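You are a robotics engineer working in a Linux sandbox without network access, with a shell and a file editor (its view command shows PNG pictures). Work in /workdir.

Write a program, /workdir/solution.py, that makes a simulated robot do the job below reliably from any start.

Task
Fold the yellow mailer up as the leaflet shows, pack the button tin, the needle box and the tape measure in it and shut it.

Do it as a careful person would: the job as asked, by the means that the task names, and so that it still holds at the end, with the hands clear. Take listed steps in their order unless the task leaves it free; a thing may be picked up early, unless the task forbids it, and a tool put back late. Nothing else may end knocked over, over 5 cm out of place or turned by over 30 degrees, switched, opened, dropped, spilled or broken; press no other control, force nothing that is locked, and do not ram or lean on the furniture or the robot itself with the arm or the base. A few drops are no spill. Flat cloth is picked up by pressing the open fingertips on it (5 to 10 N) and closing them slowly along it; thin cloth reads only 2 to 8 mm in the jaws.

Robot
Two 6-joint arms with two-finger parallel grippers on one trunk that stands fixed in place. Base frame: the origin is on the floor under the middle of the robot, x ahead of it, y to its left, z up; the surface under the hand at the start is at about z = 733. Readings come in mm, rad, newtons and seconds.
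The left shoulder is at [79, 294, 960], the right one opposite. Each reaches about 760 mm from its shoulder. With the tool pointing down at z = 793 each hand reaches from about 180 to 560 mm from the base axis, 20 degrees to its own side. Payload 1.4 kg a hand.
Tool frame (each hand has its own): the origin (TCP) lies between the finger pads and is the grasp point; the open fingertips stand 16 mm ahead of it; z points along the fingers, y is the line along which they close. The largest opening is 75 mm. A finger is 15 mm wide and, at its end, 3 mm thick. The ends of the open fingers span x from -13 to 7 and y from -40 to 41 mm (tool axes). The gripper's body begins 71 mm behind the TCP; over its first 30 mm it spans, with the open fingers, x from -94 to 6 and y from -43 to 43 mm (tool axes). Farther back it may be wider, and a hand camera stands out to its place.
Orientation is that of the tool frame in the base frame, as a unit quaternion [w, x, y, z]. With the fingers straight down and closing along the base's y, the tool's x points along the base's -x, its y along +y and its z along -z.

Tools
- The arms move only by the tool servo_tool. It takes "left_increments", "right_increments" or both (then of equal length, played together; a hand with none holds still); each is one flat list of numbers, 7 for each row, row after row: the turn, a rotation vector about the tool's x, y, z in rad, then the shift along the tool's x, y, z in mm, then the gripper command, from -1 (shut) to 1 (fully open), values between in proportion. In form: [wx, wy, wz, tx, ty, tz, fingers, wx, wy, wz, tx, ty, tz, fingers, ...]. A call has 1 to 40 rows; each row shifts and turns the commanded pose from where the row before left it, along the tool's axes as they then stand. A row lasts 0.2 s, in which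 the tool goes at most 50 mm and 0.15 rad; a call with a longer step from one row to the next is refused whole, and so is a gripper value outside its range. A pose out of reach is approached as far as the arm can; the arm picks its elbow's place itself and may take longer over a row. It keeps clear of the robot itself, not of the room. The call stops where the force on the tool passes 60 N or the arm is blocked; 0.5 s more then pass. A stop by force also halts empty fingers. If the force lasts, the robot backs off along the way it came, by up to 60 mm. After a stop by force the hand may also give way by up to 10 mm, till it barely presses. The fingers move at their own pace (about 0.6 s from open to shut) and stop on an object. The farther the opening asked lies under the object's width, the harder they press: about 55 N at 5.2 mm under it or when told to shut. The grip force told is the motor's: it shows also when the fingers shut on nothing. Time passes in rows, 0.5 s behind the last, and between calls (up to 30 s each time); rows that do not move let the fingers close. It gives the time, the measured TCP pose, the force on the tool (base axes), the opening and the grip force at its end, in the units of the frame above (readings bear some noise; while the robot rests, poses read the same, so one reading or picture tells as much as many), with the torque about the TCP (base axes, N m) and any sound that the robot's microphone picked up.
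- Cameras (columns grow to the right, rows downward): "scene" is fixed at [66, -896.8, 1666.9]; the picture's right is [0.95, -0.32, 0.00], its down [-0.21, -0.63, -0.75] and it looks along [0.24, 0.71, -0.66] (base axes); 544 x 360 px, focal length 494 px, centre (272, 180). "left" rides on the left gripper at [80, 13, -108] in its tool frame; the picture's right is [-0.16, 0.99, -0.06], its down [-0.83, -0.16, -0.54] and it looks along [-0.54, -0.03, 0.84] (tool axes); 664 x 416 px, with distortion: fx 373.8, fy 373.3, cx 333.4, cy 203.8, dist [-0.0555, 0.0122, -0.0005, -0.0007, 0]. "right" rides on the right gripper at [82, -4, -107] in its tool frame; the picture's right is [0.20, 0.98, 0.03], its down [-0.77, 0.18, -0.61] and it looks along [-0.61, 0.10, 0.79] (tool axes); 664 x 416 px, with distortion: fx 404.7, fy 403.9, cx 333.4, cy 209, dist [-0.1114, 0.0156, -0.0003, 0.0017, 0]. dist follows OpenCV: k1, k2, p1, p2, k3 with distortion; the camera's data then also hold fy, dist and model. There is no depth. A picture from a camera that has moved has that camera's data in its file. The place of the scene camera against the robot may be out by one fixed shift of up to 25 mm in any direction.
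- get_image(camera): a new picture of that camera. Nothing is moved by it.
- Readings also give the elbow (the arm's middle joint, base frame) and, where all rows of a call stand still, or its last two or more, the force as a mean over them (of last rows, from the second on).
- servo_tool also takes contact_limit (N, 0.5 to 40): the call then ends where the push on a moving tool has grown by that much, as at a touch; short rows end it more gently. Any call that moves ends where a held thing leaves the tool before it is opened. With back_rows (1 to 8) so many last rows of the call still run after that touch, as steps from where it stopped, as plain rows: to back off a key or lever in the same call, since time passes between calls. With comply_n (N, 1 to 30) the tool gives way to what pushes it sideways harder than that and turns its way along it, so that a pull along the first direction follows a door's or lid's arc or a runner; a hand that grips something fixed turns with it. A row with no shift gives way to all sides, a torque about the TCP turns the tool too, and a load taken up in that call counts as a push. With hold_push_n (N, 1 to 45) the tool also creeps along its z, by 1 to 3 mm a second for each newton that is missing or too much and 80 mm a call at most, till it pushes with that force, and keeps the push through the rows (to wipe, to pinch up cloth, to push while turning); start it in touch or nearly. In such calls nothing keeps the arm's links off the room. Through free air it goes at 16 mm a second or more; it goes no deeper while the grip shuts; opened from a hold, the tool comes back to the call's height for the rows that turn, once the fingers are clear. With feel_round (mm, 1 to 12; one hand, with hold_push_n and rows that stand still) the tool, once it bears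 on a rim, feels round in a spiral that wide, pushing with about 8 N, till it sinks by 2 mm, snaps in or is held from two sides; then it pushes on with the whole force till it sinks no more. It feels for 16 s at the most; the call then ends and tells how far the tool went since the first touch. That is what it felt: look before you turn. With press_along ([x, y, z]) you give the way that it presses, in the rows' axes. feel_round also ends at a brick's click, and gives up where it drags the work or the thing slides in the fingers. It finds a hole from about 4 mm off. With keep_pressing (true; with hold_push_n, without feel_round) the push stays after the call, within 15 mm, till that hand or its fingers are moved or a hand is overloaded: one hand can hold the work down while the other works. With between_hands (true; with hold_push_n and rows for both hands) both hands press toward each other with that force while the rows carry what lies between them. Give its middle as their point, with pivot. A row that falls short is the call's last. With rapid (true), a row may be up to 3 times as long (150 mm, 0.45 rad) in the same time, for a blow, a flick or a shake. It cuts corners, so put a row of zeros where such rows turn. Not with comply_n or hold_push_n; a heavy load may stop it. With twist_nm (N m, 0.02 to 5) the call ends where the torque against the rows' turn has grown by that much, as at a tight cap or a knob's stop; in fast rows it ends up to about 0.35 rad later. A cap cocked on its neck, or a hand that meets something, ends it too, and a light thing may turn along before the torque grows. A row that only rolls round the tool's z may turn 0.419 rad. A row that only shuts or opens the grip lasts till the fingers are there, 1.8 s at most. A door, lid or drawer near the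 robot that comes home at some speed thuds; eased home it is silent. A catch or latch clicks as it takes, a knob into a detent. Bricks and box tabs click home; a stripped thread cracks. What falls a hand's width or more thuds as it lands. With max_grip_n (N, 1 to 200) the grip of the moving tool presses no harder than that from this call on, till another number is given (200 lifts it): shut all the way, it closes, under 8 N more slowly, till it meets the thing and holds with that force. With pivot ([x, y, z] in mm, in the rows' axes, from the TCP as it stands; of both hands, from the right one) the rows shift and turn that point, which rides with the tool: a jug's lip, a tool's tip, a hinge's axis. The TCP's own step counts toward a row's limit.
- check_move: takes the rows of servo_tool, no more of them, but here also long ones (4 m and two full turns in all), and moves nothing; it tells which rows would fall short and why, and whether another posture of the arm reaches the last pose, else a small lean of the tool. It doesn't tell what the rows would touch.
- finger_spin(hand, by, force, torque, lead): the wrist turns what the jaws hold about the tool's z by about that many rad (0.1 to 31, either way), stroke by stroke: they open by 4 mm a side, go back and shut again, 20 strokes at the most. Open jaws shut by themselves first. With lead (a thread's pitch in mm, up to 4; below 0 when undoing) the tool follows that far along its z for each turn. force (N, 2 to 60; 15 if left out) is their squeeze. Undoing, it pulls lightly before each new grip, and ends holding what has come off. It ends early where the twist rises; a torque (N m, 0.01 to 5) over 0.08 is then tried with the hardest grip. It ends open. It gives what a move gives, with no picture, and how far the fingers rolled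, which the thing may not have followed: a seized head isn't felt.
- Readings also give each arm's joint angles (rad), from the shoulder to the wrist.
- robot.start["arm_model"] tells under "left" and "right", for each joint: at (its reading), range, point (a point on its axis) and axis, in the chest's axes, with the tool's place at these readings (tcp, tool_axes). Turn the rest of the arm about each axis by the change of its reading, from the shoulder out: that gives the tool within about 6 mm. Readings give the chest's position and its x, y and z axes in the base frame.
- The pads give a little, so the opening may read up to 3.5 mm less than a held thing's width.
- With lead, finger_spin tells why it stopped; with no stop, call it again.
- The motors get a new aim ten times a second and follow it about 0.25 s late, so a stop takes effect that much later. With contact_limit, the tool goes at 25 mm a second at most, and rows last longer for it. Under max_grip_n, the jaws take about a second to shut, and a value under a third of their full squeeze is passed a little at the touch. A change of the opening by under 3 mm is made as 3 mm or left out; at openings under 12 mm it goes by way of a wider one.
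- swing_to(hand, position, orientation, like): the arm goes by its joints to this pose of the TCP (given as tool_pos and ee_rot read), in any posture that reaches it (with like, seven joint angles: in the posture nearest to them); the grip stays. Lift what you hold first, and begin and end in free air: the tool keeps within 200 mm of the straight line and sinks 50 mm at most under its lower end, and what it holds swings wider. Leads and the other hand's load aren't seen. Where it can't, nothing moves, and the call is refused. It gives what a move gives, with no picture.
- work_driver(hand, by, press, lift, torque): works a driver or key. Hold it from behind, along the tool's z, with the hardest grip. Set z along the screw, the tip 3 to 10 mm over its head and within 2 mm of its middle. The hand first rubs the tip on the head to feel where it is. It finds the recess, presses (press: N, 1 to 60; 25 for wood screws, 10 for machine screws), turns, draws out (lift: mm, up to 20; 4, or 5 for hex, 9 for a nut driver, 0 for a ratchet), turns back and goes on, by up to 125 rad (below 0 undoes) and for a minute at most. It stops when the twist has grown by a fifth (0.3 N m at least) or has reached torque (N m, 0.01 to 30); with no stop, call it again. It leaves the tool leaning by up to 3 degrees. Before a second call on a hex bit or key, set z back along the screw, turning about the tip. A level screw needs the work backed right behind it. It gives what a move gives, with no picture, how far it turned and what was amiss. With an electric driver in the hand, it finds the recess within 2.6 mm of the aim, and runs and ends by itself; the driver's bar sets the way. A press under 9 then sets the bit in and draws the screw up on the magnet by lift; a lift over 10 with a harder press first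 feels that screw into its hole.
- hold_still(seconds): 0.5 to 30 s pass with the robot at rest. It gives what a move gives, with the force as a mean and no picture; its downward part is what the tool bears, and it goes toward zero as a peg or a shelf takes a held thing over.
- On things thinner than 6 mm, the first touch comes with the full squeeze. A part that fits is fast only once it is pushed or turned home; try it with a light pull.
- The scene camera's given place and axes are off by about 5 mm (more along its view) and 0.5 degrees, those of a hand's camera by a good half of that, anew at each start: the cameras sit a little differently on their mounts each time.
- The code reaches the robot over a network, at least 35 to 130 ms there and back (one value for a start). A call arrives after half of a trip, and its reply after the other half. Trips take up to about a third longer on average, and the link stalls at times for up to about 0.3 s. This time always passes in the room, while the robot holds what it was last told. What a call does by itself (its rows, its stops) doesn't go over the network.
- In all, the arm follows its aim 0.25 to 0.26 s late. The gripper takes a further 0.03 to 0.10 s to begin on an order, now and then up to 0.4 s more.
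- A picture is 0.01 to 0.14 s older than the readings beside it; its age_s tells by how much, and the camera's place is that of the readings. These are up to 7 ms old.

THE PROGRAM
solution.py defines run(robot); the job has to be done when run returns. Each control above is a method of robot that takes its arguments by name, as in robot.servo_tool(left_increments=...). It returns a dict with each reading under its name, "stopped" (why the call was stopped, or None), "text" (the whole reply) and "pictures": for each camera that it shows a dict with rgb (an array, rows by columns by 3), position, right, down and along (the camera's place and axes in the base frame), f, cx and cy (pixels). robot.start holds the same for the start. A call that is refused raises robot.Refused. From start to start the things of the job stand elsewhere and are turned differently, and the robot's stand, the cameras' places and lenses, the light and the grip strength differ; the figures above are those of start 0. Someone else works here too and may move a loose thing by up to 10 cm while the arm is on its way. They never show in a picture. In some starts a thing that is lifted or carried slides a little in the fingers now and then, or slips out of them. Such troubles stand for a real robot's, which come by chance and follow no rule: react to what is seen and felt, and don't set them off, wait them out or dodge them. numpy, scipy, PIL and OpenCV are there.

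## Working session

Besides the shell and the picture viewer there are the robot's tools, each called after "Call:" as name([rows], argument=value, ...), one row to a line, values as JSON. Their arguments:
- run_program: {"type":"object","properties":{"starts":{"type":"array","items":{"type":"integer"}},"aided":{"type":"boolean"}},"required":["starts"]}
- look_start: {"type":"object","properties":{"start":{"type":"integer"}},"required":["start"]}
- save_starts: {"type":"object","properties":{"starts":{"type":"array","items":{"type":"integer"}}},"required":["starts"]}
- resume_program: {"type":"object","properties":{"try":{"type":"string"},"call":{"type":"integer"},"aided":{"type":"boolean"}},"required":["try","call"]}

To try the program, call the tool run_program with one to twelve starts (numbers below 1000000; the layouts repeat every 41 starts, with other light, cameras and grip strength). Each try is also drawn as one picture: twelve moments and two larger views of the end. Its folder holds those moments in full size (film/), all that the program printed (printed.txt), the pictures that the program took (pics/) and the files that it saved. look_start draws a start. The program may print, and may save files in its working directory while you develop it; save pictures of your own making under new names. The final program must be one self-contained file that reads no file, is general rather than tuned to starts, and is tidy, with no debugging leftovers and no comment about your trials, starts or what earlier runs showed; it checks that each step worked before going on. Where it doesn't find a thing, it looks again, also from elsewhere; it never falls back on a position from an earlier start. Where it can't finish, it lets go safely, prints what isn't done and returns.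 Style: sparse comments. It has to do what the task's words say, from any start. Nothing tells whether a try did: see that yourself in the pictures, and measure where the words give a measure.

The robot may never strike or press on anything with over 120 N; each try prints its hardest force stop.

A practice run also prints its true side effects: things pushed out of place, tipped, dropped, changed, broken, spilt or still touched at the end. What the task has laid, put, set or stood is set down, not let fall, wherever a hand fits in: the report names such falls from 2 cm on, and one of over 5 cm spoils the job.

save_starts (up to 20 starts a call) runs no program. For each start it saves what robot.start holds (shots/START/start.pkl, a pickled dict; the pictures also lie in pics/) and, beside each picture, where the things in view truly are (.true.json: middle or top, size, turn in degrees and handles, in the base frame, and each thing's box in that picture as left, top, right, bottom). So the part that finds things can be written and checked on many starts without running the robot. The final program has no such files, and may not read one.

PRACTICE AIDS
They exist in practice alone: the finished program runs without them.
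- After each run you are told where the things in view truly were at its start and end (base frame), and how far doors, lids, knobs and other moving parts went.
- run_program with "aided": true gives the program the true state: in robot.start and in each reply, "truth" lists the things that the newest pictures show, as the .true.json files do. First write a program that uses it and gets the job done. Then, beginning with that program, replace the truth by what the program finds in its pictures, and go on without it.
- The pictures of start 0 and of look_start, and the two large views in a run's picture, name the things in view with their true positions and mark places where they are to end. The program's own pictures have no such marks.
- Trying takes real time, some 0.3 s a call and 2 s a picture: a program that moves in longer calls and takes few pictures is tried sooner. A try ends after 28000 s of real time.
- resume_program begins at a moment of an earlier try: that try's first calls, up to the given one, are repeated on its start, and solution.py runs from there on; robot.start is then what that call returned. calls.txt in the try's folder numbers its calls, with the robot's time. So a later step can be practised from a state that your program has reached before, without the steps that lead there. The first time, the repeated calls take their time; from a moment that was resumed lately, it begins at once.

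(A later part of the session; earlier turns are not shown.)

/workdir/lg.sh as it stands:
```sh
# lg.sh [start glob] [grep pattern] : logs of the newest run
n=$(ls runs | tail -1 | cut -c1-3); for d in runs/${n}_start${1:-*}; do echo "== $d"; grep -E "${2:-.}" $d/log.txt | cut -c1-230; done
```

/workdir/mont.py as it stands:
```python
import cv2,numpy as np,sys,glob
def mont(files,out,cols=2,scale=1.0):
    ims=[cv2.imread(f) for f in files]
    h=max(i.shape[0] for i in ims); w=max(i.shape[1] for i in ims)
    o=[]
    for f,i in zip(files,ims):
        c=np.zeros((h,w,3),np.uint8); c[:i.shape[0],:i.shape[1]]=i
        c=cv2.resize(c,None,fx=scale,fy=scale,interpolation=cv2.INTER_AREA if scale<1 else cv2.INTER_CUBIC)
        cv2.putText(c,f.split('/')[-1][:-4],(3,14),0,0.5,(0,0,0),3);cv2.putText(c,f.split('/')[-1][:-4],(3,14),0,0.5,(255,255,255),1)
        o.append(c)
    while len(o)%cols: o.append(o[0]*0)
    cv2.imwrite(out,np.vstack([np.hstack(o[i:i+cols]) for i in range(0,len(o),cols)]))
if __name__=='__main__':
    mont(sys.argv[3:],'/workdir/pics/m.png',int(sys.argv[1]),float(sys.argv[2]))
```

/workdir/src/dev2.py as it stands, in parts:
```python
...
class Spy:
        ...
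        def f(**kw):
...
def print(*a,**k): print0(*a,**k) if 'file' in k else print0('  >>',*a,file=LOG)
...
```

```bash
cd /workdir && for d in runs/1[0-2]*_start*; do awk -v d=$d '/^CK 9 /{f=1} /^CK 10 /{f=0} f && / fold_side /{n++; if(n==2){print d, $0}}' $d/log.txt 2>/dev/null | cut -c1-170; done; cat src/dev2.py
```

```text
runs/100_start0  425  630s fold_side 340 0.82: Ro=~54 Rt=24~36 Ri=78~66 box(410,0,-89) err(1,-2,0) l e(-1,2,4) P(0,0,-16) g2
runs/100_start1  393  591s fold_side 388 0.87: f=88 Ro=~88 Rt=79~89 Ri=~90 RfE=90 box(405,0,-89) err(2,3,0) l e(2,-1,1) P(0,0,-16) g2
runs/100_start2  489  738s fold_side 378 0.78: f=83 Ro=~79 Rt=75~88 Ri=~88 RfE=90 box(425,1,-89) err(1,2,0) l e(-3,6,4) P(0,0,-16) g2
runs/100_start39  484  763s fold_side 329 0.86: Ro=~54 Rt=53~56 Ri=62~59 box(426,5,-86) err(1,-4,-1) l e(-6,7,5) P(0,0,-16) g2
runs/107_start0  396  605s fold_side 361 0.81: Ro=~53 Rt=42~40 Ri=2~3 LbE=91 box(404,3,-90) err(-1,1,1) l e(1,2,5) P(0,0,-16) g2
runs/107_start1  382  583s fold_side 345 0.84: Ro=~53 Rt=37~52 Ri=16~0 box(404,0,-90) err(0,1,1) l e(4,-1,-2) P(0,0,-16) g2
runs/107_start2  447  685s fold_side 195 0.62: Ro=~87 Rt=34~83 Ri=2~70 LbE=102 box(388,0,-99) err(-4,-14,0) l e(-2,5,4) P(0,0,-16) g2
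runs/107_start3  429  668s fold_side 359 0.84: Ro=~52 Rt=42~44 Ri=5~5 box(401,-1,-89) err(-1,1,1) l e(4,1,4) P(0,0,-16) g2
runs/107_start39  405  620s fold_side 283 0.80: Ro=~53 Rt=39~8 Ri=2~34 LbE=98 box(402,12,-96) err(0,-2,0) l e(-5,6,5) P(0,0,-16) g2
runs/107_start4  449  694s fold_side 348 0.84: Ro=~54 Rt=34~41 Ri=16~8 box(402,-2,-89) err(-2,-1,0) l e(3,3,2) P(0,0,-16) g2
runs/107_start8  402  623s fold_side 348 0.82: Ro=~54 Rt=28~44 Ri=24~6 box(400,-6,-89) err(-1,-1,0) l e(6,-3,-1) P(0,0,-16) g2
runs/107_start9  420  637s fold_side 353 0.83: Ro=~53 Rt=38~44 Ri=8~0 box(398,-2,-90) err(-1,0,1) l e(0,2,3) P(0,0,-16) g2
runs/109_start1  426  623s fold_side 351 0.85: Ro=~54 Rt=50~50 Ri=2~2 box(406,-3,-89) err(0,1,0) l e(7,-1,1) P(0,0,-16) g2
runs/109_start10  505  774s fold_side 322 0.82: Ro=~55 Rt=43~-2 Ri=2~50 box(392,6,-92) err(-2,0,0) l e(1,0,-1) P(0,0,-16) g2
runs/109_start11  452  671s fold_side 350 0.81: Ro=~54 Rt=43~42 Ri=2~2 box(397,4,-87) err(0,-1,0) l e(-3,-1,-5) P(0,0,-16) g2
runs/109_start2  480  697s fold_side 341 0.83: Ro=~54 Rt=36~36 Ri=2~-1 box(391,9,-101) err(-1,-2,1) l e(-2,5,3) P(0,0,-16) g2
runs/109_start3  466  696s fold_side 348 0.86: Ro=~53 Rt=47~42 Ri=2~9 box(402,3,-88) err(0,0,0) l e(2,-1,0) P(0,0,-16) g2
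runs/109_start39  460  688s fold_side 322 0.85: Ro=~54 Rt=37~39 Ri=2~-3 box(402,15,-96) err(0,-3,0) l e(-3,4,4) P(0,0,-16) g2
runs/109_start4  461  686s fold_side 364 0.87: Ro=~54 Rt=46~44 Ri=2~5 box(406,-2,-89) err(0,0,0) l e(4,0,3) P(0,0,-16) g2
runs/109_start6  440  648s fold_side 313 0.78: Ro=~52 Rt=36~39 Ri=2~0 box(387,24,-100) err(0,0,1) l e(-4,5,1) P(0,0,-16) g2
runs/109_start8  429  639s fold_side 361 0.88: Ro=~54 Rt=44~43 Ri=2~2 box(400,0,-90) err(-1,-1,0) l e(1,-2,0) P(0,0,-16) g2
runs/111_start12  458  720s fold_side 352 0.86: Ro=~53 Rt=44~43 Ri=2~2 box(408,0,-89) err(-1,1,0) l e(4,-5,-6) P(0,0,-16) g2
runs/111_start2  506  751s fold_side 349 0.83: Ro=~55 Rt=40~-1 Ri=5~46 LbE=96 box(397,7,-96) err(-2,-1,1) l e(-1,8,4) P(0,0,-16) g2
runs/111_start22  428  684s fold_side 361 0.87: Ro=~53 Rt=43~46 Ri=2~-3 LbE=90 box(405,1,-89) err(-1,0,0) l e(3,-5,-4) P(0,0,-16) g2
runs/111_start30  401  628s fold_side 352 0.84: Ro=~53 Rt=45~46 Ri=2~2 box(401,0,-90) err(-1,0,1) l e(3,2,3) P(0,0,-16) g2
runs/111_start35  416  651s fold_side 338 0.87: Ro=~53 Rt=46~44 Ri=2~5 box(408,-5,-90) err(-1,-1,0) l e(4,3,5) P(0,0,-16) g2
runs/111_start4  434  675s fold_side 352 0.86: Ro=~54 Rt=39~43 Ri=11~6 box(403,-3,-89) err(-2,1,0) l e(5,4,1) P(0,0,-16) g2
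runs/111_start5  450  699s fold_side 350 0.89: Ro=~54 Rt=37~40 Ri=2~-3 LbE=101 box(383,17,-98) err(-1,-3,0) l e(-6,3,5) P(0,0,-16) g2
runs/114_start12  473  750s fold_side 352 0.86: Ro=~53 Rt=43~40 Ri=2~5 box(406,-1,-91) err(0,-1,0) l e(5,-5,-6) P(0,0,-16) g2
runs/114_start13  378  589s fold_side 360 0.85: Ro=~53 Rt=41~41 Ri=2~1 box(396,0,-92) err(-1,0,0) l e(2,2,-1) P(0,0,-16) g2
runs/114_start14  408  649s fold_side 362 0.86: Ro=~53 Rt=44~45 Ri=2~1 box(399,-2,-88) err(-2,0,1) l e(4,0,0) P(0,0,-16) g2
runs/114_start16  444  686s fold_side 337 0.88: Ro=~52 Rt=39~41 Ri=6~5 LbE=90 box(406,2,-88) err(0,1,0) l e(-1,0,2) P(0,0,-16) g2
runs/114_start18  437  683s fold_side 342 0.83: Ro=~55 Rt=43~1 Ri=2~47 LbE=94 box(397,4,-93) err(0,-1,1) l e(3,1,2) P(0,0,-16) g2
runs/114_start19  429  683s fold_side 369 0.83: lid=-2 Ro=~85 Rt=15~90 Ri=39~90 box(406,5,-87) err(1,2,0) l e(-2,10,9) P(0,0,-16) g2
runs/114_start22  430  690s fold_side 332 0.82: Ro=~55 Rt=45~3 Ri=2~45 box(401,-5,-90) err(0,-2,1) l e(2,-3,-3) P(0,0,-16) g2
runs/114_start27  465  714s fold_side 373 0.87: Ro=~53 Rt=44~41 Ri=2~6 box(406,-2,-89) err(-1,-2,0) l e(2,0,4) P(0,0,-16) g2
runs/114_start4  440  685s fold_side 359 0.85: Ro=~54 Rt=46~43 Ri=2~5 box(407,-3,-89) err(-2,1,1) l e(4,2,4) P(0,0,-16) g2
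runs/114_start7  456  721s fold_side 350 0.86: Ro=~53 Rt=48~50 Ri=2~1 box(412,-8,-89) err(0,0,0) l e(5,3,1) P(0,0,-16) g2
runs/115_start15  450  695s fold_side 392 0.90: Ro=~52 Rt=45~44 Ri=2~1 box(400,-3,-89) err(0,1,0) l e(3,2,-1) P(0,0,-16) g2
runs/115_start16  447  685s fold_side 301 0.86: Ro=~53 Rt=36~36 Ri=2~2 LbE=101 box(389,17,-100) err(-1,-2,0) l e(-1,1,3) P(0,0,-16) g2
runs/115_start17  440  666s fold_side 373 0.86: Ro=~52 Rt=45~43 Ri=2~5 box(400,-2,-89) err(-1,2,-1) l e(5,0,2) P(0,0,-16) g2
runs/115_start19  416  662s fold_side 361 0.90: Ro=~53 Rt=47~50 Ri=2~-4 LbE=91 box(393,3,-90) err(-1,-1,0) l e(-4,5,5) P(0,0,-16) g2
runs/115_start20  389  600s fold_side 366 0.88: Ro=~53 Rt=43~42 Ri=2~1 box(405,-3,-90) err(0,0,1) l e(1,2,5) P(0,0,-16) g2
runs/115_start21  415  639s fold_side 357 0.85: Ro=~53 Rt=43~39 Ri=2~6 box(406,-2,-88) err(-1,0,1) l e(3,4,3) P(0,0,-16) g2
runs/115_start23  462  722s fold_side 344 0.82: Ro=~53 Rt=47~45 Ri=2~2 box(405,-1,-89) err(-1,0,0) l e(4,2,1) P(0,0,-16) g2
runs/115_start27  507  775s fold_side 373 0.88: Ro=~53 Rt=45~43 Ri=2~4 box(404,-3,-90) err(-1,-3,0) l e(4,0,4) P(0,0,-16) g2
runs/116_start24  569  845s fold_side 389 0.87: Ro=~53 Rt=46~48 Ri=2~-2 box(405,1,-89) err(0,2,0) l e(3,2,3) P(0,0,-16) g2
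runs/116_start26  459  697s fold_side 344 0.81: Ro=~53 Rt=31~33 Ri=2~1 LbE=102 box(388,18,-100) err(1,0,1) l e(-3,6,2) P(0,0,-16) g2
runs/116_start28  405  651s fold_side 341 0.85: Ro=~54 Rt=49~48 Ri=2~2 box(400,1,-90) err(0,-1,1) l e(0,1,-3) P(0,0,-16) g2
runs/116_start29  413  652s fold_side 379 0.83: Ro=~53 Rt=45~47 Ri=2~-3 box(406,-2,-88) err(-1,0,0) l e(4,0,2) P(0,0,-16) g2
runs/116_start31  431  679s fold_side 359 0.83: Ro=~53 Rt=33~35 Ri=2~-3 LbE=100 box(391,13,-100) err(-1,-1,1) l e(1,0,0) P(0,0,-16) g2
runs/116_start32  455  687s fold_side 365 0.86: Ro=~54 Rt=48~49 Ri=2~1 box(407,-3,-88) err(-1,-1,0) l e(0,4,3) P(0,0,-16) g2
runs/116_start33  494  801s fold_side 319 0.76: Ro=~53 Rt=47~50 Ri=2~-2 box(407,-3,-89) err(3,0,-1) l e(3,0,2) P(0,0,-16) g2
runs/116_start34  501  740s fold_side 366 0.88: Ro=~53 Rt=47~45 Ri=2~3 box(412,-3,-89) err(0,0,0) l e(4,3,2) P(0,0,-16) g2
runs/119_start14  413  652s fold_side 352 0.84: Ro=~54 Rt=44~41 Ri=2~5 box(403,-2,-88) err(-1,-1,0) l e(3,2,1) P(0,0,-16) g2
runs/119_start16  445  681s fold_side 333 0.85: Ro=~53 Rt=42~42 Ri=2~2 LbE=92 box(393,2,-90) err(-2,-1,0) l e(-3,0,1) P(0,0,-16) g2
runs/119_start24  457  702s fold_side 378 0.86: Ro=~53 Rt=46~48 Ri=2~-2 box(406,-1,-89) err(0,1,-1) l e(3,1,3) P(0,0,-16) g2
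runs/119_start36  431  691s fold_side 346 0.85: Ro=~53 Rt=45~47 Ri=2~-2 LbE=92 box(406,1,-91) err(-1,0,0) l e(2,2,6) P(0,0,-16) g2
runs/119_start37  437  711s fold_side 338 0.77: Ro=~53 Rt=43~84 Ri=2~72 LbE=94 box(397,3,-92) err(0,0,1) l e(3,0,-2) P(0,0,-16) g2
runs/119_start38  468  716s fold_side 377 0.88: Ro=~53 Rt=44~43 Ri=2~1 box(403,-2,-91) err(-1,0,0) l e(3,-1,2) P(0,0,-16) g2
runs/119_start40  468  703s fold_side 373 0.87: Ro=~53 Rt=42~44 Ri=2~-3 box(400,-2,-92) err(0,-1,0) l e(3,1,0) P(0,0,-16) g2
runs/127_start41  415  646s fold_side 371 0.88: Ro=~53 Rt=48~51 Ri=2~-3 box(400,-3,-90) err(-1,-1,0) l e(3,5,5) P(0,0,-16) g2
runs/127_start43  494  791s fold_side 387 0.87: Ro=~53 Rt=43~44 Ri=2~-1 LbE=90 box(407,4,-90) err(-1,0,0) l e(1,4,7) P(0,0,-16) g2
runs/127_start45  461  729s fold_side 342 0.78: Ro=~54 Rt=46~25 Ri=2~27 LbE=92 box(408,-2,-91) err(-2,1,0) l e(4,8,8) P(0,0,-16) g2
runs/127_start48  488  758s fold_side 262 0.74: Ro=~43 Rt=1~92 Ri=0~92 LbE=108 box(384,35,-105) err(-2,2,1) l e(-11,5,2) P(0,0,-16) g2
runs/127_start53  471  718s fold_side 236 0.67: Ro=~43 Rt=~93 Ri=1~93 LbE=108 box(387,34,-105) err(0,0,1) l e(-10,1,-3) P(0,0,-16) g2
runs/127_start63  457  755s fold_side 328 0.85: Ro=~54 Rt=48~48 Ri=2~2 box(403,1,-89) err(-1,0,0) l e(3,-3,-3) P(0,0,-16) g2
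runs/127_start66  556  849s fold_side 360 0.87: Ro=~53 Rt=46~46 Ri=2~-1 LbE=91 box(399,0,-91) err(0,1,0) l e(2,0,1) P(0,0,-16) g2
runs/127_start69  466  730s fold_side 236 0.66: Ro=~43 Rt=1~1 Ri=0~28 LbE=106 box(387,29,-103) err(0,1,0) l e(-12,4,0) P(0,0,-16) g2
runs/127_start76  434  676s fold_side 397 0.92: Ro=~53 Rt=45~47 Ri=2~-3 LbE=87 box(407,-5,-88) err(0,-2,1) l e(4,4,3) P(0,0,-16) g2


import pickle,os,sys,io,traceback,time
np.set_printoptions(precision=1,suppress=True,linewidth=200)
NAME={k:'yellow mailer '+{'front':'front wall','back':'back wall','tuck':'tuck flap'}.get(k,k.replace('outer','outer wall').replace('inner','inner wall').replace('top','wall top').replace('wing','lid wing')) for k in CREASES}
SHORT=lambda k:''.join({'left':'L','right':'R','front':'f','back':'b','ear':'E','outer':'o','inner':'i','top':'t','wing':'W'}.get(w,w) for w in k.split())
I=lambda v:'('+','.join('%d'%round(x) for x in v)+')'
JOB=[]
LOG=open('log.txt','w',1)
def log(*a): print(*a,file=LOG)
class Spy:
    def __init__(s,robot): s.r=robot;s.n=0;s.left=LIMIT;s.start=robot.start;s.Refused=robot.Refused;s.T={};s.told={};s.off=None;s.t=0
    def __getattr__(s,k):
        def f(**kw):
            s.left-=1;assert s.left!=0,'LIMIT'
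            s.n+=1;r=getattr(s.r,k)(**kw);s.t=r.get('t',s.t)
            if k=='servo_tool' and ('calls' in TRACE or 'grips' in TRACE and (34 in JOB[0].rig.carried.values() and len(kw.get('left_increments',kw.get('right_increments')))>7 or kw.get('max_grip_n')==7.5 and max(r['left_grasp_force'],r['right_grasp_force'])>.4)):
                for h in HANDS:
                    if h+'_increments' in kw:
                        w=np.reshape(kw[h+'_increments'],(-1,7));log('     c',s.n,'%.1f'%s.t,h[0],len(w),'g%.2f'%w[-1,6],kw.get('max_grip_n',''),'open',r[h+'_opening'],'gf',r[h+'_grasp_force'],I(r[h+'_tool_pos']),'F',I(r[h+'_force']))
            if k=='get_image' and 'heard' in r['text']: log('  ! heard in picture',s.n,r['text'].count('click'))
            if k=='get_image': s.T.update({t['name']:dict(t,n=s.n) for t in r.get('truth') or []})
            else:
                notes=[l for l in r['text'].split('\n') if l and 'stops so far' not in l and not l.startswith(('left_','right_','left joints','right joints','chest','t:','truth'))]
                if notes: log('  !',s.n,str(notes)[:250])
            return r
        return f
def dump(o,f):
    class P(pickle.Pickler):
        def persistent_id(s,x): return 'robot' if isinstance(x,Spy) else x.__name__ if isinstance(x,type) and globals().get(x.__name__) is x else None
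    with open(f,'wb') as h: P(h).dump(o)
def undump(f,spy):
    class U(pickle.Unpickler):
        def persistent_load(s,x): return spy if x=='robot' else globals()[x]
    return U(open(f,'rb')).load()
def tell(j,tag,est=()):
    spy=j.rig.robot;T=spy.T;m=T.get('yellow mailer');o=[]
    for k in CREASES:
        a=T.get(NAME[k],{}).get('now')
        if k in est: o.append('%s=%s~%.0f'%(SHORT(k),'' if a is None or T[NAME[k]].get('n',0)<spy.n-2 else '%.0f'%a,j.box[k]));spy.told[k]=a or 0
        elif a is not None and abs(a-spy.told.get(k,0))>1.9: o.append('%s=%.0f'%(SHORT(k),a));spy.told[k]=a
    for h in HANDS:
        P=[T.get(NAME[h+k],{}) for k in ROLL]
        if all(p.get('n',0)>=spy.n-3 for p in P[1:]) and P[1]['now']+P[2]['now']>150 and tag[0]==' ':
            a=np.radians(np.cumsum([P[0]['now'] if P[0].get('n',0)>=spy.n-3 else 90,P[1]['now'],P[2]['now']]));o.append('%s[%.1f %.1f %.1f]tab%.1f'%(h[0],np.degrees(a[0]),P[1]['now'],P[2]['now'],98.3+np.cos(a)@(55,6.8,56)))
    b=vec(*(j.box[k] for k in PLACE));tag[0]==' ' or o.append('box'+I(b))
    if m:
        e=b-(*m['centre'][:2],m['yaw']);e[2]=wrap(e[2])
        if tag in('survey','study'): spy.off=e
        tag[0]==' ' and o.append('T'+I([*m['centre'],m['yaw']]));o.append('err'+I(e-(0 if spy.off is None else spy.off))+(' tilt%d'%m['tilt'] if m['tilt'] else ''))
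    for s,h in HAND.items():
        e=(j.at(s).p-j.aim(s).p)@rz(j.box['yaw'])
        if np.linalg.norm(e)>7 or j.aim(s).push.any(): o.append('%s e%s P%s g%.0f'%(h[0],I(e),I(j.aim(s).push@rz(j.box['yaw'])),j.at(s).gap)+(' F'+I(j.rig.last[h+'_force']@rz(j.box['yaw'])) if j.aim(s).push[2]<-22 else ''))
    log('%4d %4ds %s:'%(spy.n,spy.t,tag),*o)
def peek(j,tag,*cams):
    if j.rig.robot.T:
        for c in cams or('scene',): j.rig.robot.get_image(camera=c)
        tell(j,tag)
look0,go0,sighted0,bear0=Bench.look,Bench.go,Setup.sighted,Rig.bear
def look(j,sides,ranges={},earlier=[],**k):
    tag=sys._getframe(1).f_code.co_name;before=dict(j.box);views0=j.views;got=list(earlier)
    j.views=lambda *s:got.extend(views0(*s)) or got[-len(s):]
    try: fit=look0(j,sides,ranges,earlier,**k);tag+=' %d %.2f'%(fit.met,fit.share);return fit
    except Trouble: tag+=' FAILED';raise
    finally:
        del j.views;tell(j,tag,ranges)
        dump(dict(before=before,after=dict(j.box),ranges=ranges,T=j.rig.robot.T,off=j.rig.robot.off,tints=j.sight.tints,views=[dict(n=v.n,hand=v.hand,p=v.p,R=v.R,f=v.f,c=v.c,dist=v.dist,free=np.packbits(v.free>0)) for v in got]),'look%04d.pkl'%j.rig.robot.n)
def go(j,*a,**k):
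    f=sys._getframe(1)
    if '+'+f.f_code.co_name in TRACE:
        ways={s:[w] if isinstance(w,Pose) else list(w) for s,w in a[0].items()}
        for i in range(max(map(len,ways.values()))):
            go0(j,{s:w[min(i,len(w)-1)] for s,w in ways.items()},*a[1:],**k);peek(j,'  %s+%d.%d'%(f.f_code.co_name,f.f_lineno-f.f_code.co_firstlineno,i),*CAMS)
        return
    go0(j,*a,**k)
    if f.f_code.co_name in TRACE: peek(j,'  %s+%d'%(f.f_code.co_name,f.f_lineno-f.f_code.co_firstlineno),*CAMS)
grip0=Bench.grip
def grip(j,*a,**k):
    r=grip0(j,*a,**k)
    if '+'+sys._getframe(1).f_code.co_name in TRACE: peek(j,'  grip %.1f'%r,*CAMS)
    return r
Bench.grip=grip
def sighted(j,thing,*a):
    r=sighted0(j,thing,*a);t=j.rig.robot.T.get(thing.name);log('%4d  '%j.rig.robot.n,thing.name,I(thing.p),'seen',r and I([*r.p,r.yaw]),t and 'true'+I([*(t['centre']+j.rig.robot.off*(1,1,0)),t['yaw'],t['tilt']]))
    v=a[0][0];im=v.rgb[:,:,::-1].copy();U=lambda X:np.round(v.project(np.array(X))[0]).astype('i4');o=(r or thing).outline();P=j.rig.at(v.hand)
    for z in(0,thing.height): cv2.polylines(im,[U(o+z*UP)],True,(0,255,0) if r else (0,0,255))
    for y in(-.5,.5): cv2.polylines(im,[U([P.p+P.R@(x,y*P.gap,z) for x,z in((6,-30),(6,0),(-6,0),(-31,-30))])],False,(0,255,255))
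    cv2.imwrite('s%04d.png'%j.rig.robot.n,im);return r
def bear(g,*a,**k):
    r=bear0(g,*a,**k);log('      bear %.1f'%r);return r
Bench.look,Bench.go,Setup.sighted,Rig.bear=look,go,sighted,bear
view0=Sight.view
def view(t,h):
    v=view0(t,h);v.n=t.rig.robot.n;return v
Sight.view=view
play0=Rig.go
def rgo(g,ways,*a,**k):
    play0(g,ways,*a,**k)
    if '+'+sys._getframe(1).f_code.co_name in TRACE: peek(JOB[0],'    '+sys._getframe(1).f_code.co_name,*CAMS)
    if sys._getframe(1).f_code.co_name in TRACE:
        x=''
        if g.robot.T and sys._getframe(1).f_code.co_name=='follow':
            g.nf=getattr(g,'nf',0)+1
            if g.nf%2: return
            h=list(ways)[0];g.robot.get_image(camera='scene');b=JOB[0].box;A=[g.robot.T[NAME[k]]['now'] for k in('lid','tuck')];p,R=spot('tuck',vec(0,228.7,0),*A);m=g.robot.T['yellow mailer']
            x='L%.0f T%.0f r'%tuple(A)+I((((g.at(h).p-g.at(h).R[:,1]*np.sign(g.at(h).R[0,1])*g.at(h).gap/2-origin(b))@rz(b['yaw'])-p)@R)[1:])+I([*m['centre'][:2],m['yaw'],m['tilt']])
        log('   ',g.robot.n,*['e'+I((g.at(h).p-g.aim[h].p)@rz(-90))+'P'+I(g.aim[h].push@rz(-90)) for h in ways],x)
Rig.go=rgo
print0=print
def print(*a,**k): print0(*a,**k) if 'file' in k else print0('  >>',*a,file=LOG)
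def run(robot):
    spy=Spy(robot);start=os.getcwd().split('start')[-1].split('_')[0];done=0;t0=time.time()
    key=lambda r:np.r_[r['left_tool_pos'],r['right_tool_pos'],r['t']]
    if robot.start['t']>0:
        f=min(('/workdir/ck2/'+k for k in os.listdir('/workdir/ck2') if k.split('_')[0]==start),key=lambda k:abs(np.array(k[:-4].split('_')[1:],float)-key(robot.start)).sum())
        j,done,d=undump(f,spy);spy.__dict__.update(d);j.rig.__dict__.setdefault('adrift',set());j.rig.__dict__.setdefault('chest',166);j.posts=BESIDE_LID if done>15 else OVER_TRAY;log('resumed',f,key(robot.start))
    else: j=Job(spy)
    JOB.append(j)
    try:
        for i,(_,step,*args) in enumerate(j.steps()):
            if i<done: continue
            name=step.__name__;assert j.perform(step,*args)
            spy.T and spy.get_image(camera='scene');j.rig.wait(.5);tell(j,name);log('CK',i,name,*args,'call',spy.n);os.makedirs('/workdir/ck2',exist_ok=True)
            dump((j,i+1,{k:spy.__dict__[k] for k in('n','T','told','off')}),'/workdir/ck2/%s_%s.pkl'%(start,'_'.join('%.1f'%x for x in key(j.rig.last))))
            if i==STOP or done-i-1==STOP: break
    except (Exception,SystemExit) as e: log('LIMIT' if str(e)=='LIMIT' else 'FAILED' if isinstance(e,AssertionError) else traceback.format_exc()[-700:]);peek(j,'end','left','right','scene')
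    log('real %ds'%(time.time()-t0))
sync0=Rig.resync
def resync(g,h):
    a=g.sent[h];sync0(g,h);log('      resync',h,I(g.sent[h][0]-a[0]),I(np.degrees(turn_of(a[1].T@g.sent[h][1]))))
Rig.resync=resync
perform0=Job.perform
def perform(j,step,*a):
    def loud(*a):
        try: step(*a)
        except Trouble: raise
        except Exception as e:
            if str(e)=='LIMIT': raise SystemExit('LIMIT')
            log(traceback.format_exc()[-500:]);raise
    return perform0(j,loud,*a)
Job.perform=perform
```

```bash
cd /workdir && ls runs/127_start48 runs/127_start48/film | head -40; sed -n 476,492p runs/127_start48/calls.txt | cut -c1-200; grep -E '^ *c ' runs/127_start48/log.txt | awk '$2>=476 && $2<=490' | cut -c1-200
```

```text
runs/127_start48:
calls.txt
film
film.png
log.txt
look0121.pkl
look0132.pkl
look0143.pkl
look0154.pkl
look0210.pkl
look0215.pkl
look0224.pkl
look0227.pkl
look0236.pkl
look0245.pkl
look0250.pkl
look0259.pkl
look0262.pkl
look0271.pkl
look0280.pkl
look0294.pkl
look0306.pkl
look0318.pkl
look0326.pkl
look0343.pkl
look0361.pkl
look0367.pkl
look0390.pkl
look0396.pkl
look0407.pkl
look0412.pkl
look0420.pkl
look0429.pkl
look0434.pkl
look0442.pkl
look0451.pkl
look0458.pkl
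look0461.pkl
look0464.pkl
look0467.pkl
476 732.8 s get_image
477 734.1 s hold_still
478 734.2 s get_image
479 737.0 s servo_tool
480 739.8 s servo_tool
481 740.8 s servo_tool
482 744.4 s servo_tool
483 746.0 s servo_tool
484 751.6 s hold_still
485 754.8 s servo_tool
486 757.4 s servo_tool
487 758.5 s hold_still
488 758.5 s get_image
489 766.7 s servo_tool
490 768.9 s servo_tool
491 770.4 s servo_tool
492 771.2 s servo_tool
```

```bash
cd /workdir && cat b.sh && LIMIT=75 sh b.sh -1 +raise_side && grep -n "^TRACE\|^STOP\|^CAMS\|^LIMIT" solution.py
```

```text
# b.sh [STOP [TRACE [CAMS]]] dev build; b.sh final
P="kin cam arm box rig track sight table bench setup walls sides pack lid job"
for k in $P; do [ -f src/$k.py ] && cat src/$k.py; done > solution.py
[ "$1" = final ] || { cat src/dev2.py; echo "LIMIT=${LIMIT:-0};STOP=${1:-99};TRACE='$2'.split();CAMS='${3:-scene}'.split()"; } >> solution.py
python3 -m py_compile solution.py
2136:LIMIT=75;STOP=-1;TRACE='+raise_side'.split();CAMS='scene'.split()
```

Call:
resume_program(try="127_start69", call=439, aided=true)

```text
start 69: the program ran to its end; ended at 773 s after 77 calls; force stops 0; side effects: mk box front is still touched; mk box left back ear is still touched; mk box flap is still touched; mk box right dust is still touched; mk box right inner is still touched; picture: runs/128_start69/film.png
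truly, at the start (base frame, mm): yellow mailer middle [414.0, -157.0, 725.0], turned -109.0 degrees; button tin middle [545.0, 186.0, 735.0], turned -90.0 degrees; yellow mailer inside top [418.0, -159.0, 727.0], turned -109.0 degrees; needle box middle [650.0, -39.0, 734.0], turned 59.0 degrees; tape measure middle [491.0, -437.0, 733.0], turned 72.0 degrees; yellow mailer right outer wall middle [374.0, -277.0, 725.0], turned to -0.0 degrees (shut 90.0, open 0.0); yellow mailer right wall top middle [364.0, -306.0, 725.0], turned to 0.0 degrees (shut 90.0, open 0.0); yellow mailer right back ear middle [456.0, -299.0, 725.0], turned to 0.0 degrees (shut 90.0, open 0.0); yellow mailer right inner wall middle [354.0, -335.0, 725.0], turned to 0.0 degrees (shut 90.0, open 0.0); yellow mailer left front ear middle [372.0, -16.0, 725.0], turned to -0.0 degrees (shut 90.0, open 0.0); yellow mailer right front ear middle [295.0, -245.0, 725.0], turned to -0.0 degrees (shut 90.0, open 0.0); yellow mailer back wall middle [496.0, -185.0, 725.0], turned to -0.0 degrees (shut 90.0, open 0.0); yellow mailer left inner wall middle [474.0, 20.0, 725.0], turned to 0.0 degrees (shut 90.0, open 0.0); yellow mailer left wall top middle [465.0, -9.0, 725.0], turned to 0.0 degrees (shut 90.0, open 0.0); yellow mailer front wall middle [333.0, -130.0, 725.0], turned to 0.0 degrees (shut 90.0, open 0.0); yellow mailer right lid wing middle [544.0, -314.0, 725.0], turned to 0.0 degrees (shut 90.0, open 0.0)
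truly, at the end (base frame, mm): yellow mailer middle [370.0, 112.0, 725.0], turned -125.0 degrees; yellow mailer inside top [373.0, 110.0, 727.0], turned -125.0 degrees; needle box middle [399.0, -504.0, 734.0], turned -31.0 degrees; tape measure middle [491.0, -437.0, 733.0], turned 72.0 degrees; yellow mailer left back ear middle [449.0, 150.0, 753.0], turned to 137.0 degrees (shut 90.0, open 0.0); yellow mailer back wall middle [420.0, 77.0, 753.0], turned to 85.1 degrees (shut 90.0, open 0.0); yellow mailer left front ear middle [397.0, 208.0, 751.0], turned to 93.1 degrees (shut 90.0, open 0.0); yellow mailer left outer wall middle [442.0, 216.0, 725.0], turned to 0.5 degrees (shut 90.0, open 0.0); yellow mailer left lid wing middle [485.0, 163.0, 839.0], turned to 0.0 degrees (shut 90.0, open 0.0); yellow mailer left wall top middle [460.0, 241.0, 726.0], turned to 0.0 degrees (shut 90.0, open 0.0); yellow mailer lid middle [424.0, 75.0, 837.0], turned to 3.0 degrees (shut 90.0, open 0.0); yellow mailer right wall top middle [299.0, 11.0, 778.0], turned to 2.4 degrees (shut 90.0, open 0.0); yellow mailer right outer wall middle [307.0, 22.0, 750.0], turned to 63.8 degrees (shut 90.0, open 0.0); yellow mailer front wall middle [322.0, 146.0, 752.0], turned to 91.2 degrees (shut 90.0, open 0.0); yellow mailer right inner wall middle [292.0, 1.0, 806.0], turned to 2.0 degrees (shut 90.0, open 0.0); yellow mailer right lid wing middle [373.0, -17.0, 838.0], turned to -31.7 degrees (shut 90.0, open 0.0)
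truly, parts that move: yellow mailer right outer wall turns from 90 (shut) to 0 (open) degrees: -0 at the start, -0 to 91.3 on the way, 63.8 at the end; yellow mailer right wall top turns from 90 (shut) to 0 (open) degrees: 0 at the start, 0 to 10.1 on the way, 2.4 at the end; yellow mailer right back ear turns from 90 (shut) to 0 (open) degrees: 0 at the start, 0 to 151.5 on the way, 89 at the end; yellow mailer right inner wall turns from 90 (shut) to 0 (open) degrees: 0 at the start, -1.1 to 8.1 on the way, 2 at the end; yellow mailer left front ear turns from 90 (shut) to 0 (open) degrees: -0 at the start, -25.2 to 159.8 on the way, 93.1 at the end; yellow mailer right front ear turns from 90 (shut) to 0 (open) degrees: -0 at the start, -25.2 to 161.7 on the way, 95.3 at the end; yellow mailer back wall turns from 90 (shut) to 0 (open) degrees: -0 at the start, -0 to 89.1 on the way, 85.1 at the end; yellow mailer left inner wall turns from 90 (shut) to 0 (open) degrees: 0 at the start, 0 to 0 on the way, -0 at the end
```

```bash
cd /workdir && sh lg.sh 69
```

```text
== runs/128_start69
resumed /workdir/ck2/69_310.5_176.3_888.2_339.7_-86.7_799.5_683.5.pkl [310.4 176.6 887.8 339.8 -86.6 799.5 683.5]
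 444  689s look_round 859 0.88: f=86~86 b=~39 RfE=95~97 box(401,-2,-91) err(0,-1,0)
 451  701s prop_back 383 0.85: b=88~87 box(403,-3,-90) err(1,1,0) l e(2,-1,-1) P(0,0,-16) g2
 453  702s fold_side 376 0.83: Ro=~-0 Rt=~1 Ri=-0~-1 box(403,-3,-90) err(1,1,0) l e(2,-1,-1) P(0,0,-16) g2
 455  705s   raise_side+11.0: Lo=5 T(402,0,734,-88) err(1,0,-1) tilt5 l e(2,-1,0) P(0,0,-10) g2
 457  707s   raise_side+12.0: T(402,0,734,-88) err(1,0,-1) tilt5 l e(0,-1,-1) P(0,0,-10) g2
 459  708s   raise_side+12.1: T(402,0,734,-88) err(1,0,-1) tilt5 l e(0,-1,-1) P(0,0,-10) g2
 461  709s   raise_side+12.2: T(402,0,734,-88) err(1,0,-1) tilt5 l e(0,-1,-1) P(0,0,-10) g2
 463  711s   raise_side+13.0: Ro=11 Rt=6 Ri=5 Lo=1 T(404,-1,726,-89) err(-1,1,0) r e(0,-4,-2) P(0,0,0) g44 l e(2,1,-1) P(0,0,-16) g2
 465  712s   raise_side+14.0: Ro=24 Rt=9 Ri=8 T(404,0,726,-89) err(-1,0,0) tilt1 r e(0,-4,-2) P(-1,0,1) g45 l e(2,1,0) P(0,0,-16) g2
 467  713s   raise_side+14.1: Ro=42 T(404,0,726,-89) err(-1,0,0) tilt1 r e(0,-3,-1) P(-1,0,1) g45 l e(2,1,0) P(0,0,-16) g2
 469  714s   raise_side+14.2: Ro=61 Rt=7 Ri=6 T(404,0,726,-89) err(-1,0,0) tilt1 r e(-1,-2,-1) P(-2,0,0) g45 l e(2,1,0) P(0,0,-16) g2
 471  716s   raise_side+14.3: Ro=79 T(404,0,726,-89) err(-1,0,0) r e(-1,-2,-1) P(-2,0,0) g45 l e(2,1,0) P(0,0,-16) g2
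 473  717s   raise_side+14.4: Ro=90 LbE=96 T(393,8,726,-96) err(10,-8,7) r e(1,-3,-3) P(-2,0,-1) g45 l e(1,1,-1) P(0,0,-16) g2
 475  718s   raise_side+15.0: Rt=10 RbE=92 LbE=104 T(381,21,725,-104) err(22,-21,15) r e(10,-8,-14) P(-2,0,-2) g45 l e(1,1,-1) P(2,0,-16) g2
 477  720s   raise_side+15.1: Rt=5 Ri=-1 RbE=99 RfE=98 RW=-2 T(387,31,725,-103) err(16,-31,14) r e(13,3,-2) P(-1,0,-4) g44 l e(-12,6,-1) P(2,0,-16) g2
 480  727s   raise_side+17.0: Rt=2 RbE=90 RfE=95 LbE=106 T(387,32,725,-103) err(16,-32,14) r e(3,-6,-6) P(-1,0,-1) g44 l e(-12,6,-1) P(0,0,-16) g2
 482  728s   raise_side+17.1: Ro=70 T(387,32,725,-103) err(16,-32,14) l e(-12,6,-1) P(0,0,-16) g2
 484  729s   raise_side+17.2: Ro=52 T(387,32,725,-103) err(16,-32,14) l e(-11,6,-1) P(0,0,-16) g2
 486  731s   raise_side+17.3: T(387,32,725,-103) err(16,-32,14) l e(-11,6,-1) P(0,0,-16) g2
 489  735s fold_side 288 0.79: Ro=~42 Rt=1~91 Ri=0~91 box(387,30,-103) err(-1,0,0) l e(-12,3,-1) P(0,0,-16) g2
  ! 497 ['the right forearm leant on something, up to 7 N']
  ! 498 ['the right forearm leant on something, up to 20 N']
  ! 499 ['the right forearm leant on something, up to 20 N']
  ! 500 ['the right forearm leant on something, up to 17 N']
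  ! 501 ['the right forearm leant on something, up to 18 N']
  ! 502 ['the right forearm leant on something, up to 12 N']
      bear 1.1
  ! 503 ['the right forearm leant on something, up to 12 N']
  ! 504 ['the right forearm leant on something, up to 7 N']
LIMIT
 516  772s end: f=91 b=85 lid=3 Ro=64 RW=-32 LbE=137 box(387,30,-103) err(16,-80,22) r e(32,-11,-2) P(0,0,0) g14 l e(-57,3,1) P(0,0,-16) g2
real 211s
```

```bash
cd /workdir && for d in runs/109_start{2,39,6,10} runs/111_start{2,5} runs/115_start16 runs/116_start{26,31} runs/119_start{37,40}; do echo $d; awk '/^CK 9 /{f=1} /^CK 10 /{f=0} f && / fold_side.*Ro=/{print}' $d/log.txt | cut -c1-150 | head -4; done; cat src/box.py
```

```text
runs/109_start2
 444  666s fold_side 399 0.87: b=90 Ro=~-0 Rt=~0 Ri=~-0 LbE=89 box(407,-6,-90) err(0,1,1) l e(3,2,3) P(0,0,-16) g2
 480  697s fold_side 341 0.83: Ro=~54 Rt=36~36 Ri=2~-1 box(391,9,-101) err(-1,-2,1) l e(-2,5,3) P(0,0,-16) g2
 506  736s fold_side 359 0.78: Ro=~79 Rt=81~91 Ri=~81 LbE=100 box(392,12,-100) err(0,3,1) l e(-3,1,2) P(0,0,-16) g2
 518  754s fold_side 364 0.84: Ro=~87 Rt=93~86 Ri=~85 box(393,11,-100) err(1,2,1) l e(-3,1,2) P(0,0,-16) g2
runs/109_start39
 424  657s fold_side 357 0.86: b=90 Ro=~-1 Rt=~2 Ri=~-1 box(414,8,-89) err(1,1,-1) l e(-3,2,4) P(0,0,-16) g2
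 460  688s fold_side 322 0.85: Ro=~54 Rt=37~39 Ri=2~-3 box(402,15,-96) err(0,-3,0) l e(-3,4,4) P(0,0,-16) g2
 497  744s fold_side 376 0.86: Ro=~89 Rt=80~92 Ri=~85 LbE=96 box(400,14,-96) err(-1,2,-1) r e(-2,2,9) P(0,0,0) g75 l e(0,1,4) P(0,0,-16) g2
 507  759s fold_side 347 0.84: Ro=~87 Rt=94~81 Ri=~91 box(402,13,-96) err(2,1,-1) l e(0,1,4) P(0,0,-16) g2
runs/109_start6
 404  618s fold_side 401 0.88: b=91 Ro=~-0 Rt=~-0 Ri=0~-1 box(402,5,-89) err(1,1,1) l e(1,2,1) P(0,0,-16) g2
 440  648s fold_side 313 0.78: Ro=~52 Rt=36~39 Ri=2~0 box(387,24,-100) err(0,0,1) l e(-4,5,1) P(0,0,-16) g2
 469  695s fold_side 374 0.86: Ro=~88 Rt=81~92 Ri=~85 box(384,22,-101) err(1,3,0) l e(0,1,1) P(0,0,-16) g2
 481  712s fold_side 362 0.84: Ro=~88 Rt=93~92 Ri=~85 box(386,21,-101) err(2,2,0) l e(-1,1,0) P(0,0,-16) g2
runs/109_start10
 469  742s fold_side 340 0.79: b=91 Ro=~-1 Rt=~2 Ri=0~-1 LbE=89 box(399,1,-89) err(0,0,-1) l e(1,-2,-2) P(0,0,-16) g2
 505  774s fold_side 322 0.82: Ro=~55 Rt=43~-2 Ri=2~50 box(392,6,-92) err(-2,0,0) l e(1,0,-1) P(0,0,-16) g2
 543  830s fold_side 354 0.78: Ro=~79 Rt=81~90 Ri=~88 box(393,6,-92) err(0,3,0) r e(-2,4,7) P(0,0,0) g75 l e(4,-2,-1) P(0,0,-16) g2
 555  847s fold_side 345 0.76: Ro=~79 Rt=93~89 Ri=~87 box(394,4,-92) err(1,2,0) l e(4,-2,-1) P(0,0,-16) g2
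runs/111_start2
 496  728s fold_side 395 0.85: b=92 Ro=~0 Rt=~-1 Ri=~-1 box(408,4,-90) err(1,2,0) l e(-1,6,3) P(0,0,-16) g2
 506  751s fold_side 349 0.83: Ro=~55 Rt=40~-1 Ri=5~46 LbE=96 box(397,7,-96) err(-2,-1,1) l e(-1,8,4) P(0,0,-16) g2
 538  797s fold_side 366 0.77: Ro=~79 Rt=81~90 Ri=~87 LbE=94 box(396,10,-94) err(0,4,1) l e(-1,0,3) P(0,0,-16) g2
 550  814s fold_side 366 0.78: Ro=~79 Rt=85~90 Ri=~87 box(397,8,-94) err(1,2,1) l e(-1,0,3) P(0,0,-16) g2
runs/111_start5
 440  675s fold_side 407 0.90: b=90 Ro=~0 Rt=~-1 Ri=-0~-1 box(398,5,-88) err(0,0,0) l e(-3,0,4) P(0,0,-16) g2
 450  699s fold_side 350 0.89: Ro=~54 Rt=37~40 Ri=2~-3 LbE=101 box(383,17,-98) err(-1,-3,0) l e(-6,3,5) P(0,0,-16) g2
 489  761s fold_side 342 0.80: Ro=~79 Rt=80~90 Ri=~73 RfE=90 LbE=99 box(384,17,-98) err(0,2,0) l e(-2,2,5) P(0,0,-16) g2
 501  779s fold_side 358 0.88: Ro=~88 Rt=86~91 Ri=~65 box(385,16,-98) err(2,1,-1) l e(-2,2,5) P(0,0,-16) g2
runs/115_start16
 437  661s fold_side 377 0.90: Ro=~-2 Rt=~2 Ri=-0~-1 box(404,3,-90) err(1,2,0) l e(3,0,4) P(0,0,-16) g2
 447  685s fold_side 301 0.86: Ro=~53 Rt=36~36 Ri=2~2 LbE=101 box(389,17,-100) err(-1,-2,0) l e(-1,1,3) P(0,0,-16) g2
 532  759s fold_side 357 0.89: Ro=~54 Rt=55~70 Ri=63~48 box(392,17,-100) err(-1,0,0) l e(0,4,2) P(0,0,-16) g2
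 611  822s fold_side 369 0.87: Ro=~89 Rt=77~91 Ri=~65 box(393,20,-101) err(1,2,0) r e(-2,2,8) P(0,0,0) g75 l e(-2,3,1) P(0,0,-16) g2
runs/116_start26
 449  673s fold_side 378 0.83: Ro=~-1 Rt=~-0 Ri=~2 box(403,3,-89) err(1,0,0) l e(-1,-1,1) P(0,0,-16) g2
 459  697s fold_side 344 0.81: Ro=~53 Rt=31~33 Ri=2~1 LbE=102 box(388,18,-100) err(1,0,1) l e(-3,6,2) P(0,0,-16) g2
 504  767s fold_side 364 0.84: Ro=~89 Rt=79~91 Ri=~85 box(389,19,-99) err(0,4,0) l e(0,4,2) P(0,0,-16) g2
 517  785s fold_side 357 0.84: f=88 Ro=~87 Rt=93~92 Ri=~65 box(390,18,-99) err(1,2,0) l e(0,4,2) P(0,0,-16) g2
runs/116_start31
 421  654s fold_side 394 0.87: Ro=~-1 Rt=~0 Ri=0~0 box(408,-1,-90) err(1,1,0) l e(3,-2,-2) P(0,0,-16) g2
 431  679s fold_side 359 0.83: Ro=~53 Rt=33~35 Ri=2~-3 LbE=100 box(391,13,-100) err(-1,-1,1) l e(1,0,0) P(0,0,-16) g2
 477  755s fold_side 363 0.88: Ro=~89 Rt=80~91 Ri=~87 RfE=90 box(393,14,-99) err(-1,3,0) l e(2,0,-1) P(0,0,-16) g2
 490  774s fold_side 357 0.84: Ro=~87 Rt=93~92 Ri=~85 box(395,13,-99) err(1,2,0) l e(2,0,-1) P(0,0,-16) g2
runs/119_start37
 427  687s fold_side 374 0.82: Ro=~-1 Rt=0~2 Ri=-0~-0 box(405,-2,-88) err(1,0,0) l e(3,-1,-2) P(0,0,-16) g2
 437  711s fold_side 338 0.77: Ro=~53 Rt=43~84 Ri=2~72 LbE=94 box(397,3,-92) err(0,0,1) l e(3,0,-2) P(0,0,-16) g2
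 482  783s fold_side 361 0.76: Ro=90~79 Rt=79~89 Ri=~89 RfE=90 LbE=92 box(402,8,-89) err(1,5,0) l e(1,1,-3) P(0,0,-16) g2
 495  803s fold_side 366 0.85: f=88 Ro=90~88 Rt=81~80 Ri=98~90 LbE=86 box(408,-5,-86) err(2,3,0) l e(7,-2,-3) P(0,0,-16) g2
runs/119_start40
 458  679s fold_side 383 0.84: Ro=~-1 Rt=~2 Ri=0~-1 box(404,-3,-91) err(1,-1,0) l e(2,-1,-1) P(0,0,-16) g2
 468  703s fold_side 373 0.87: Ro=~53 Rt=42~44 Ri=2~-3 box(400,-2,-92) err(0,-1,0) l e(3,1,0) P(0,0,-16) g2
 495  738s fold_side 393 0.89: Ro=~88 Rt=81~89 Ri=~90 box(402,1,-92) err(0,3,0) l e(3,1,0) P(0,0,-16) g2
 504  754s fold_side 398 0.86: Ro=~88 Rt=94~97 Ri=~92 box(403,1,-92) err(1,2,0) l e(3,1,0) P(0,0,-16) g2


def pattern():
    """The mailer's panels: parent, direction away from the crease, the crease's distance, outline."""
    def whole(*half):
        return [*half, *[(-x, y) for x, y in half[::-1]]]

    panels = {
        'base': (None, (0, 0), 0, whole((98.3, -59), (98.3, 59))),
        'front': ('base', (0, -1), 59, whole((4, -103.8), (8.5, -107.5), (10.5, -113.5), (95, -113.5), (95, -59))),
        'back': ('base', (0, 1), 59, whole((95, 59), (95, 114))),
        'lid': ('back', (0, 1), 114, whole((87, 114), (87, 228.7))),
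        'tuck': ('lid', (0, 1), 228.7, whole((82, 228.7), (82, 257), (79.3, 267), (72, 274.3), (62, 277)))}
    ear = [(95, 62.3), (145.7, 62.3), (149, 66), (149, 95.7), (123.7, 109.7), (95, 111.7)]
    side = {
        'outer': ('base', 98.3, [(98.3, -60), (153.3, -60), (153.3, 60), (98.3, 60)]),
        'top': ('outer', 153.3, [(153.3, -56), (160.1, -56), (160.1, 56), (153.3, 56)]),
        'inner': ('top', 160.1, [(160.1, -55.7), (211.7, -53), (211.7, 53), (160.1, 55.7)]),
        'back ear': ('back', 95, ear),
        'front ear': ('front', 95, [(x, -y) for x, y in ear[::-1]]),
        'wing': ('lid', 87, [(87, 116.7), (95, 118), (105, 124.3), (116.7, 138.3), (132, 165), (132, 205.7),
                             (87, 221.4)])}
    for hand, s in (('right', 1), ('left', -1)):
        for name, (parent, crease, outline) in side.items():
            panels[hand + ' ' + name] = (parent if parent in panels else hand + ' ' + parent, (s, 0), crease,
                                         [(s * x, y) for x, y in outline[::s]])
    return {k: (parent, vec(*u, 0), crease, np.c_[outline, np.zeros(len(outline))])
            for k, (parent, u, crease, outline) in panels.items()}


PANELS = pattern()
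CREASES = [k for k in PANELS if k != 'base']
UP = vec(0, 0, 1)


def fold(angles):
    """For each panel the axes and shift that take its flat points into the mailer's frame."""
    out = {'base': (np.eye(3), vec(0, 0, 1.5))}
    for k in CREASES:
        parent, u, crease, _ = PANELS[k]
        R, t = out[parent]
        H = turn(np.radians(angles.get(k, 0.0)) * vec(u[1], -u[0], 0))
        out[k] = R @ H, t + crease * R @ (u - H @ u)
    return out
```

```bash
cd /workdir && cat pv.py; python3 - <<'E'
import cv2,glob,numpy as np
fs=sorted(glob.glob('/workdir/runs/128_start69/pics/*scene.png'))
print([f.split('/')[-1] for f in fs])
ims=[cv2.resize(cv2.imread(f)[70:250,150:390],None,fx=2.2,fy=2.2,interpolation=cv2.INTER_CUBIC) for f in fs[8:12]]
cv2.imwrite('/workdir/pics/m.png',np.vstack([np.hstack(ims[:2]),np.hstack(ims[2:])]))
E
```

```text
# pv.py RUN cols scale call... : pictures taken at these calls -> pics/m.png
import sys,glob
from mont import mont
run=sorted(glob.glob(f'runs/{sys.argv[1]}*'))[0]
calls=[int(l.split()[0]) for l in open(run+'/calls.txt') if 'get_image' in l];pics=sorted(glob.glob(run+'/pics/*.png'),key=lambda f:int(f.split('/')[-1].split('_')[0]))
of=dict(zip(calls[::-1],pics[::-1]));mont([of[int(n)] for n in sys.argv[4:]],'pics/m.png',int(sys.argv[2]),float(sys.argv[3]))
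['506_scene.png', '508_scene.png', '510_scene.png', '512_scene.png', '514_scene.png', '516_scene.png', '518_scene.png', '520_scene.png', '522_scene.png', '524_scene.png', '526_scene.png', '528_scene.png', '531_scene.png', '533_scene.png', '535_scene.png', '537_scene.png', '568_scene.png']
```

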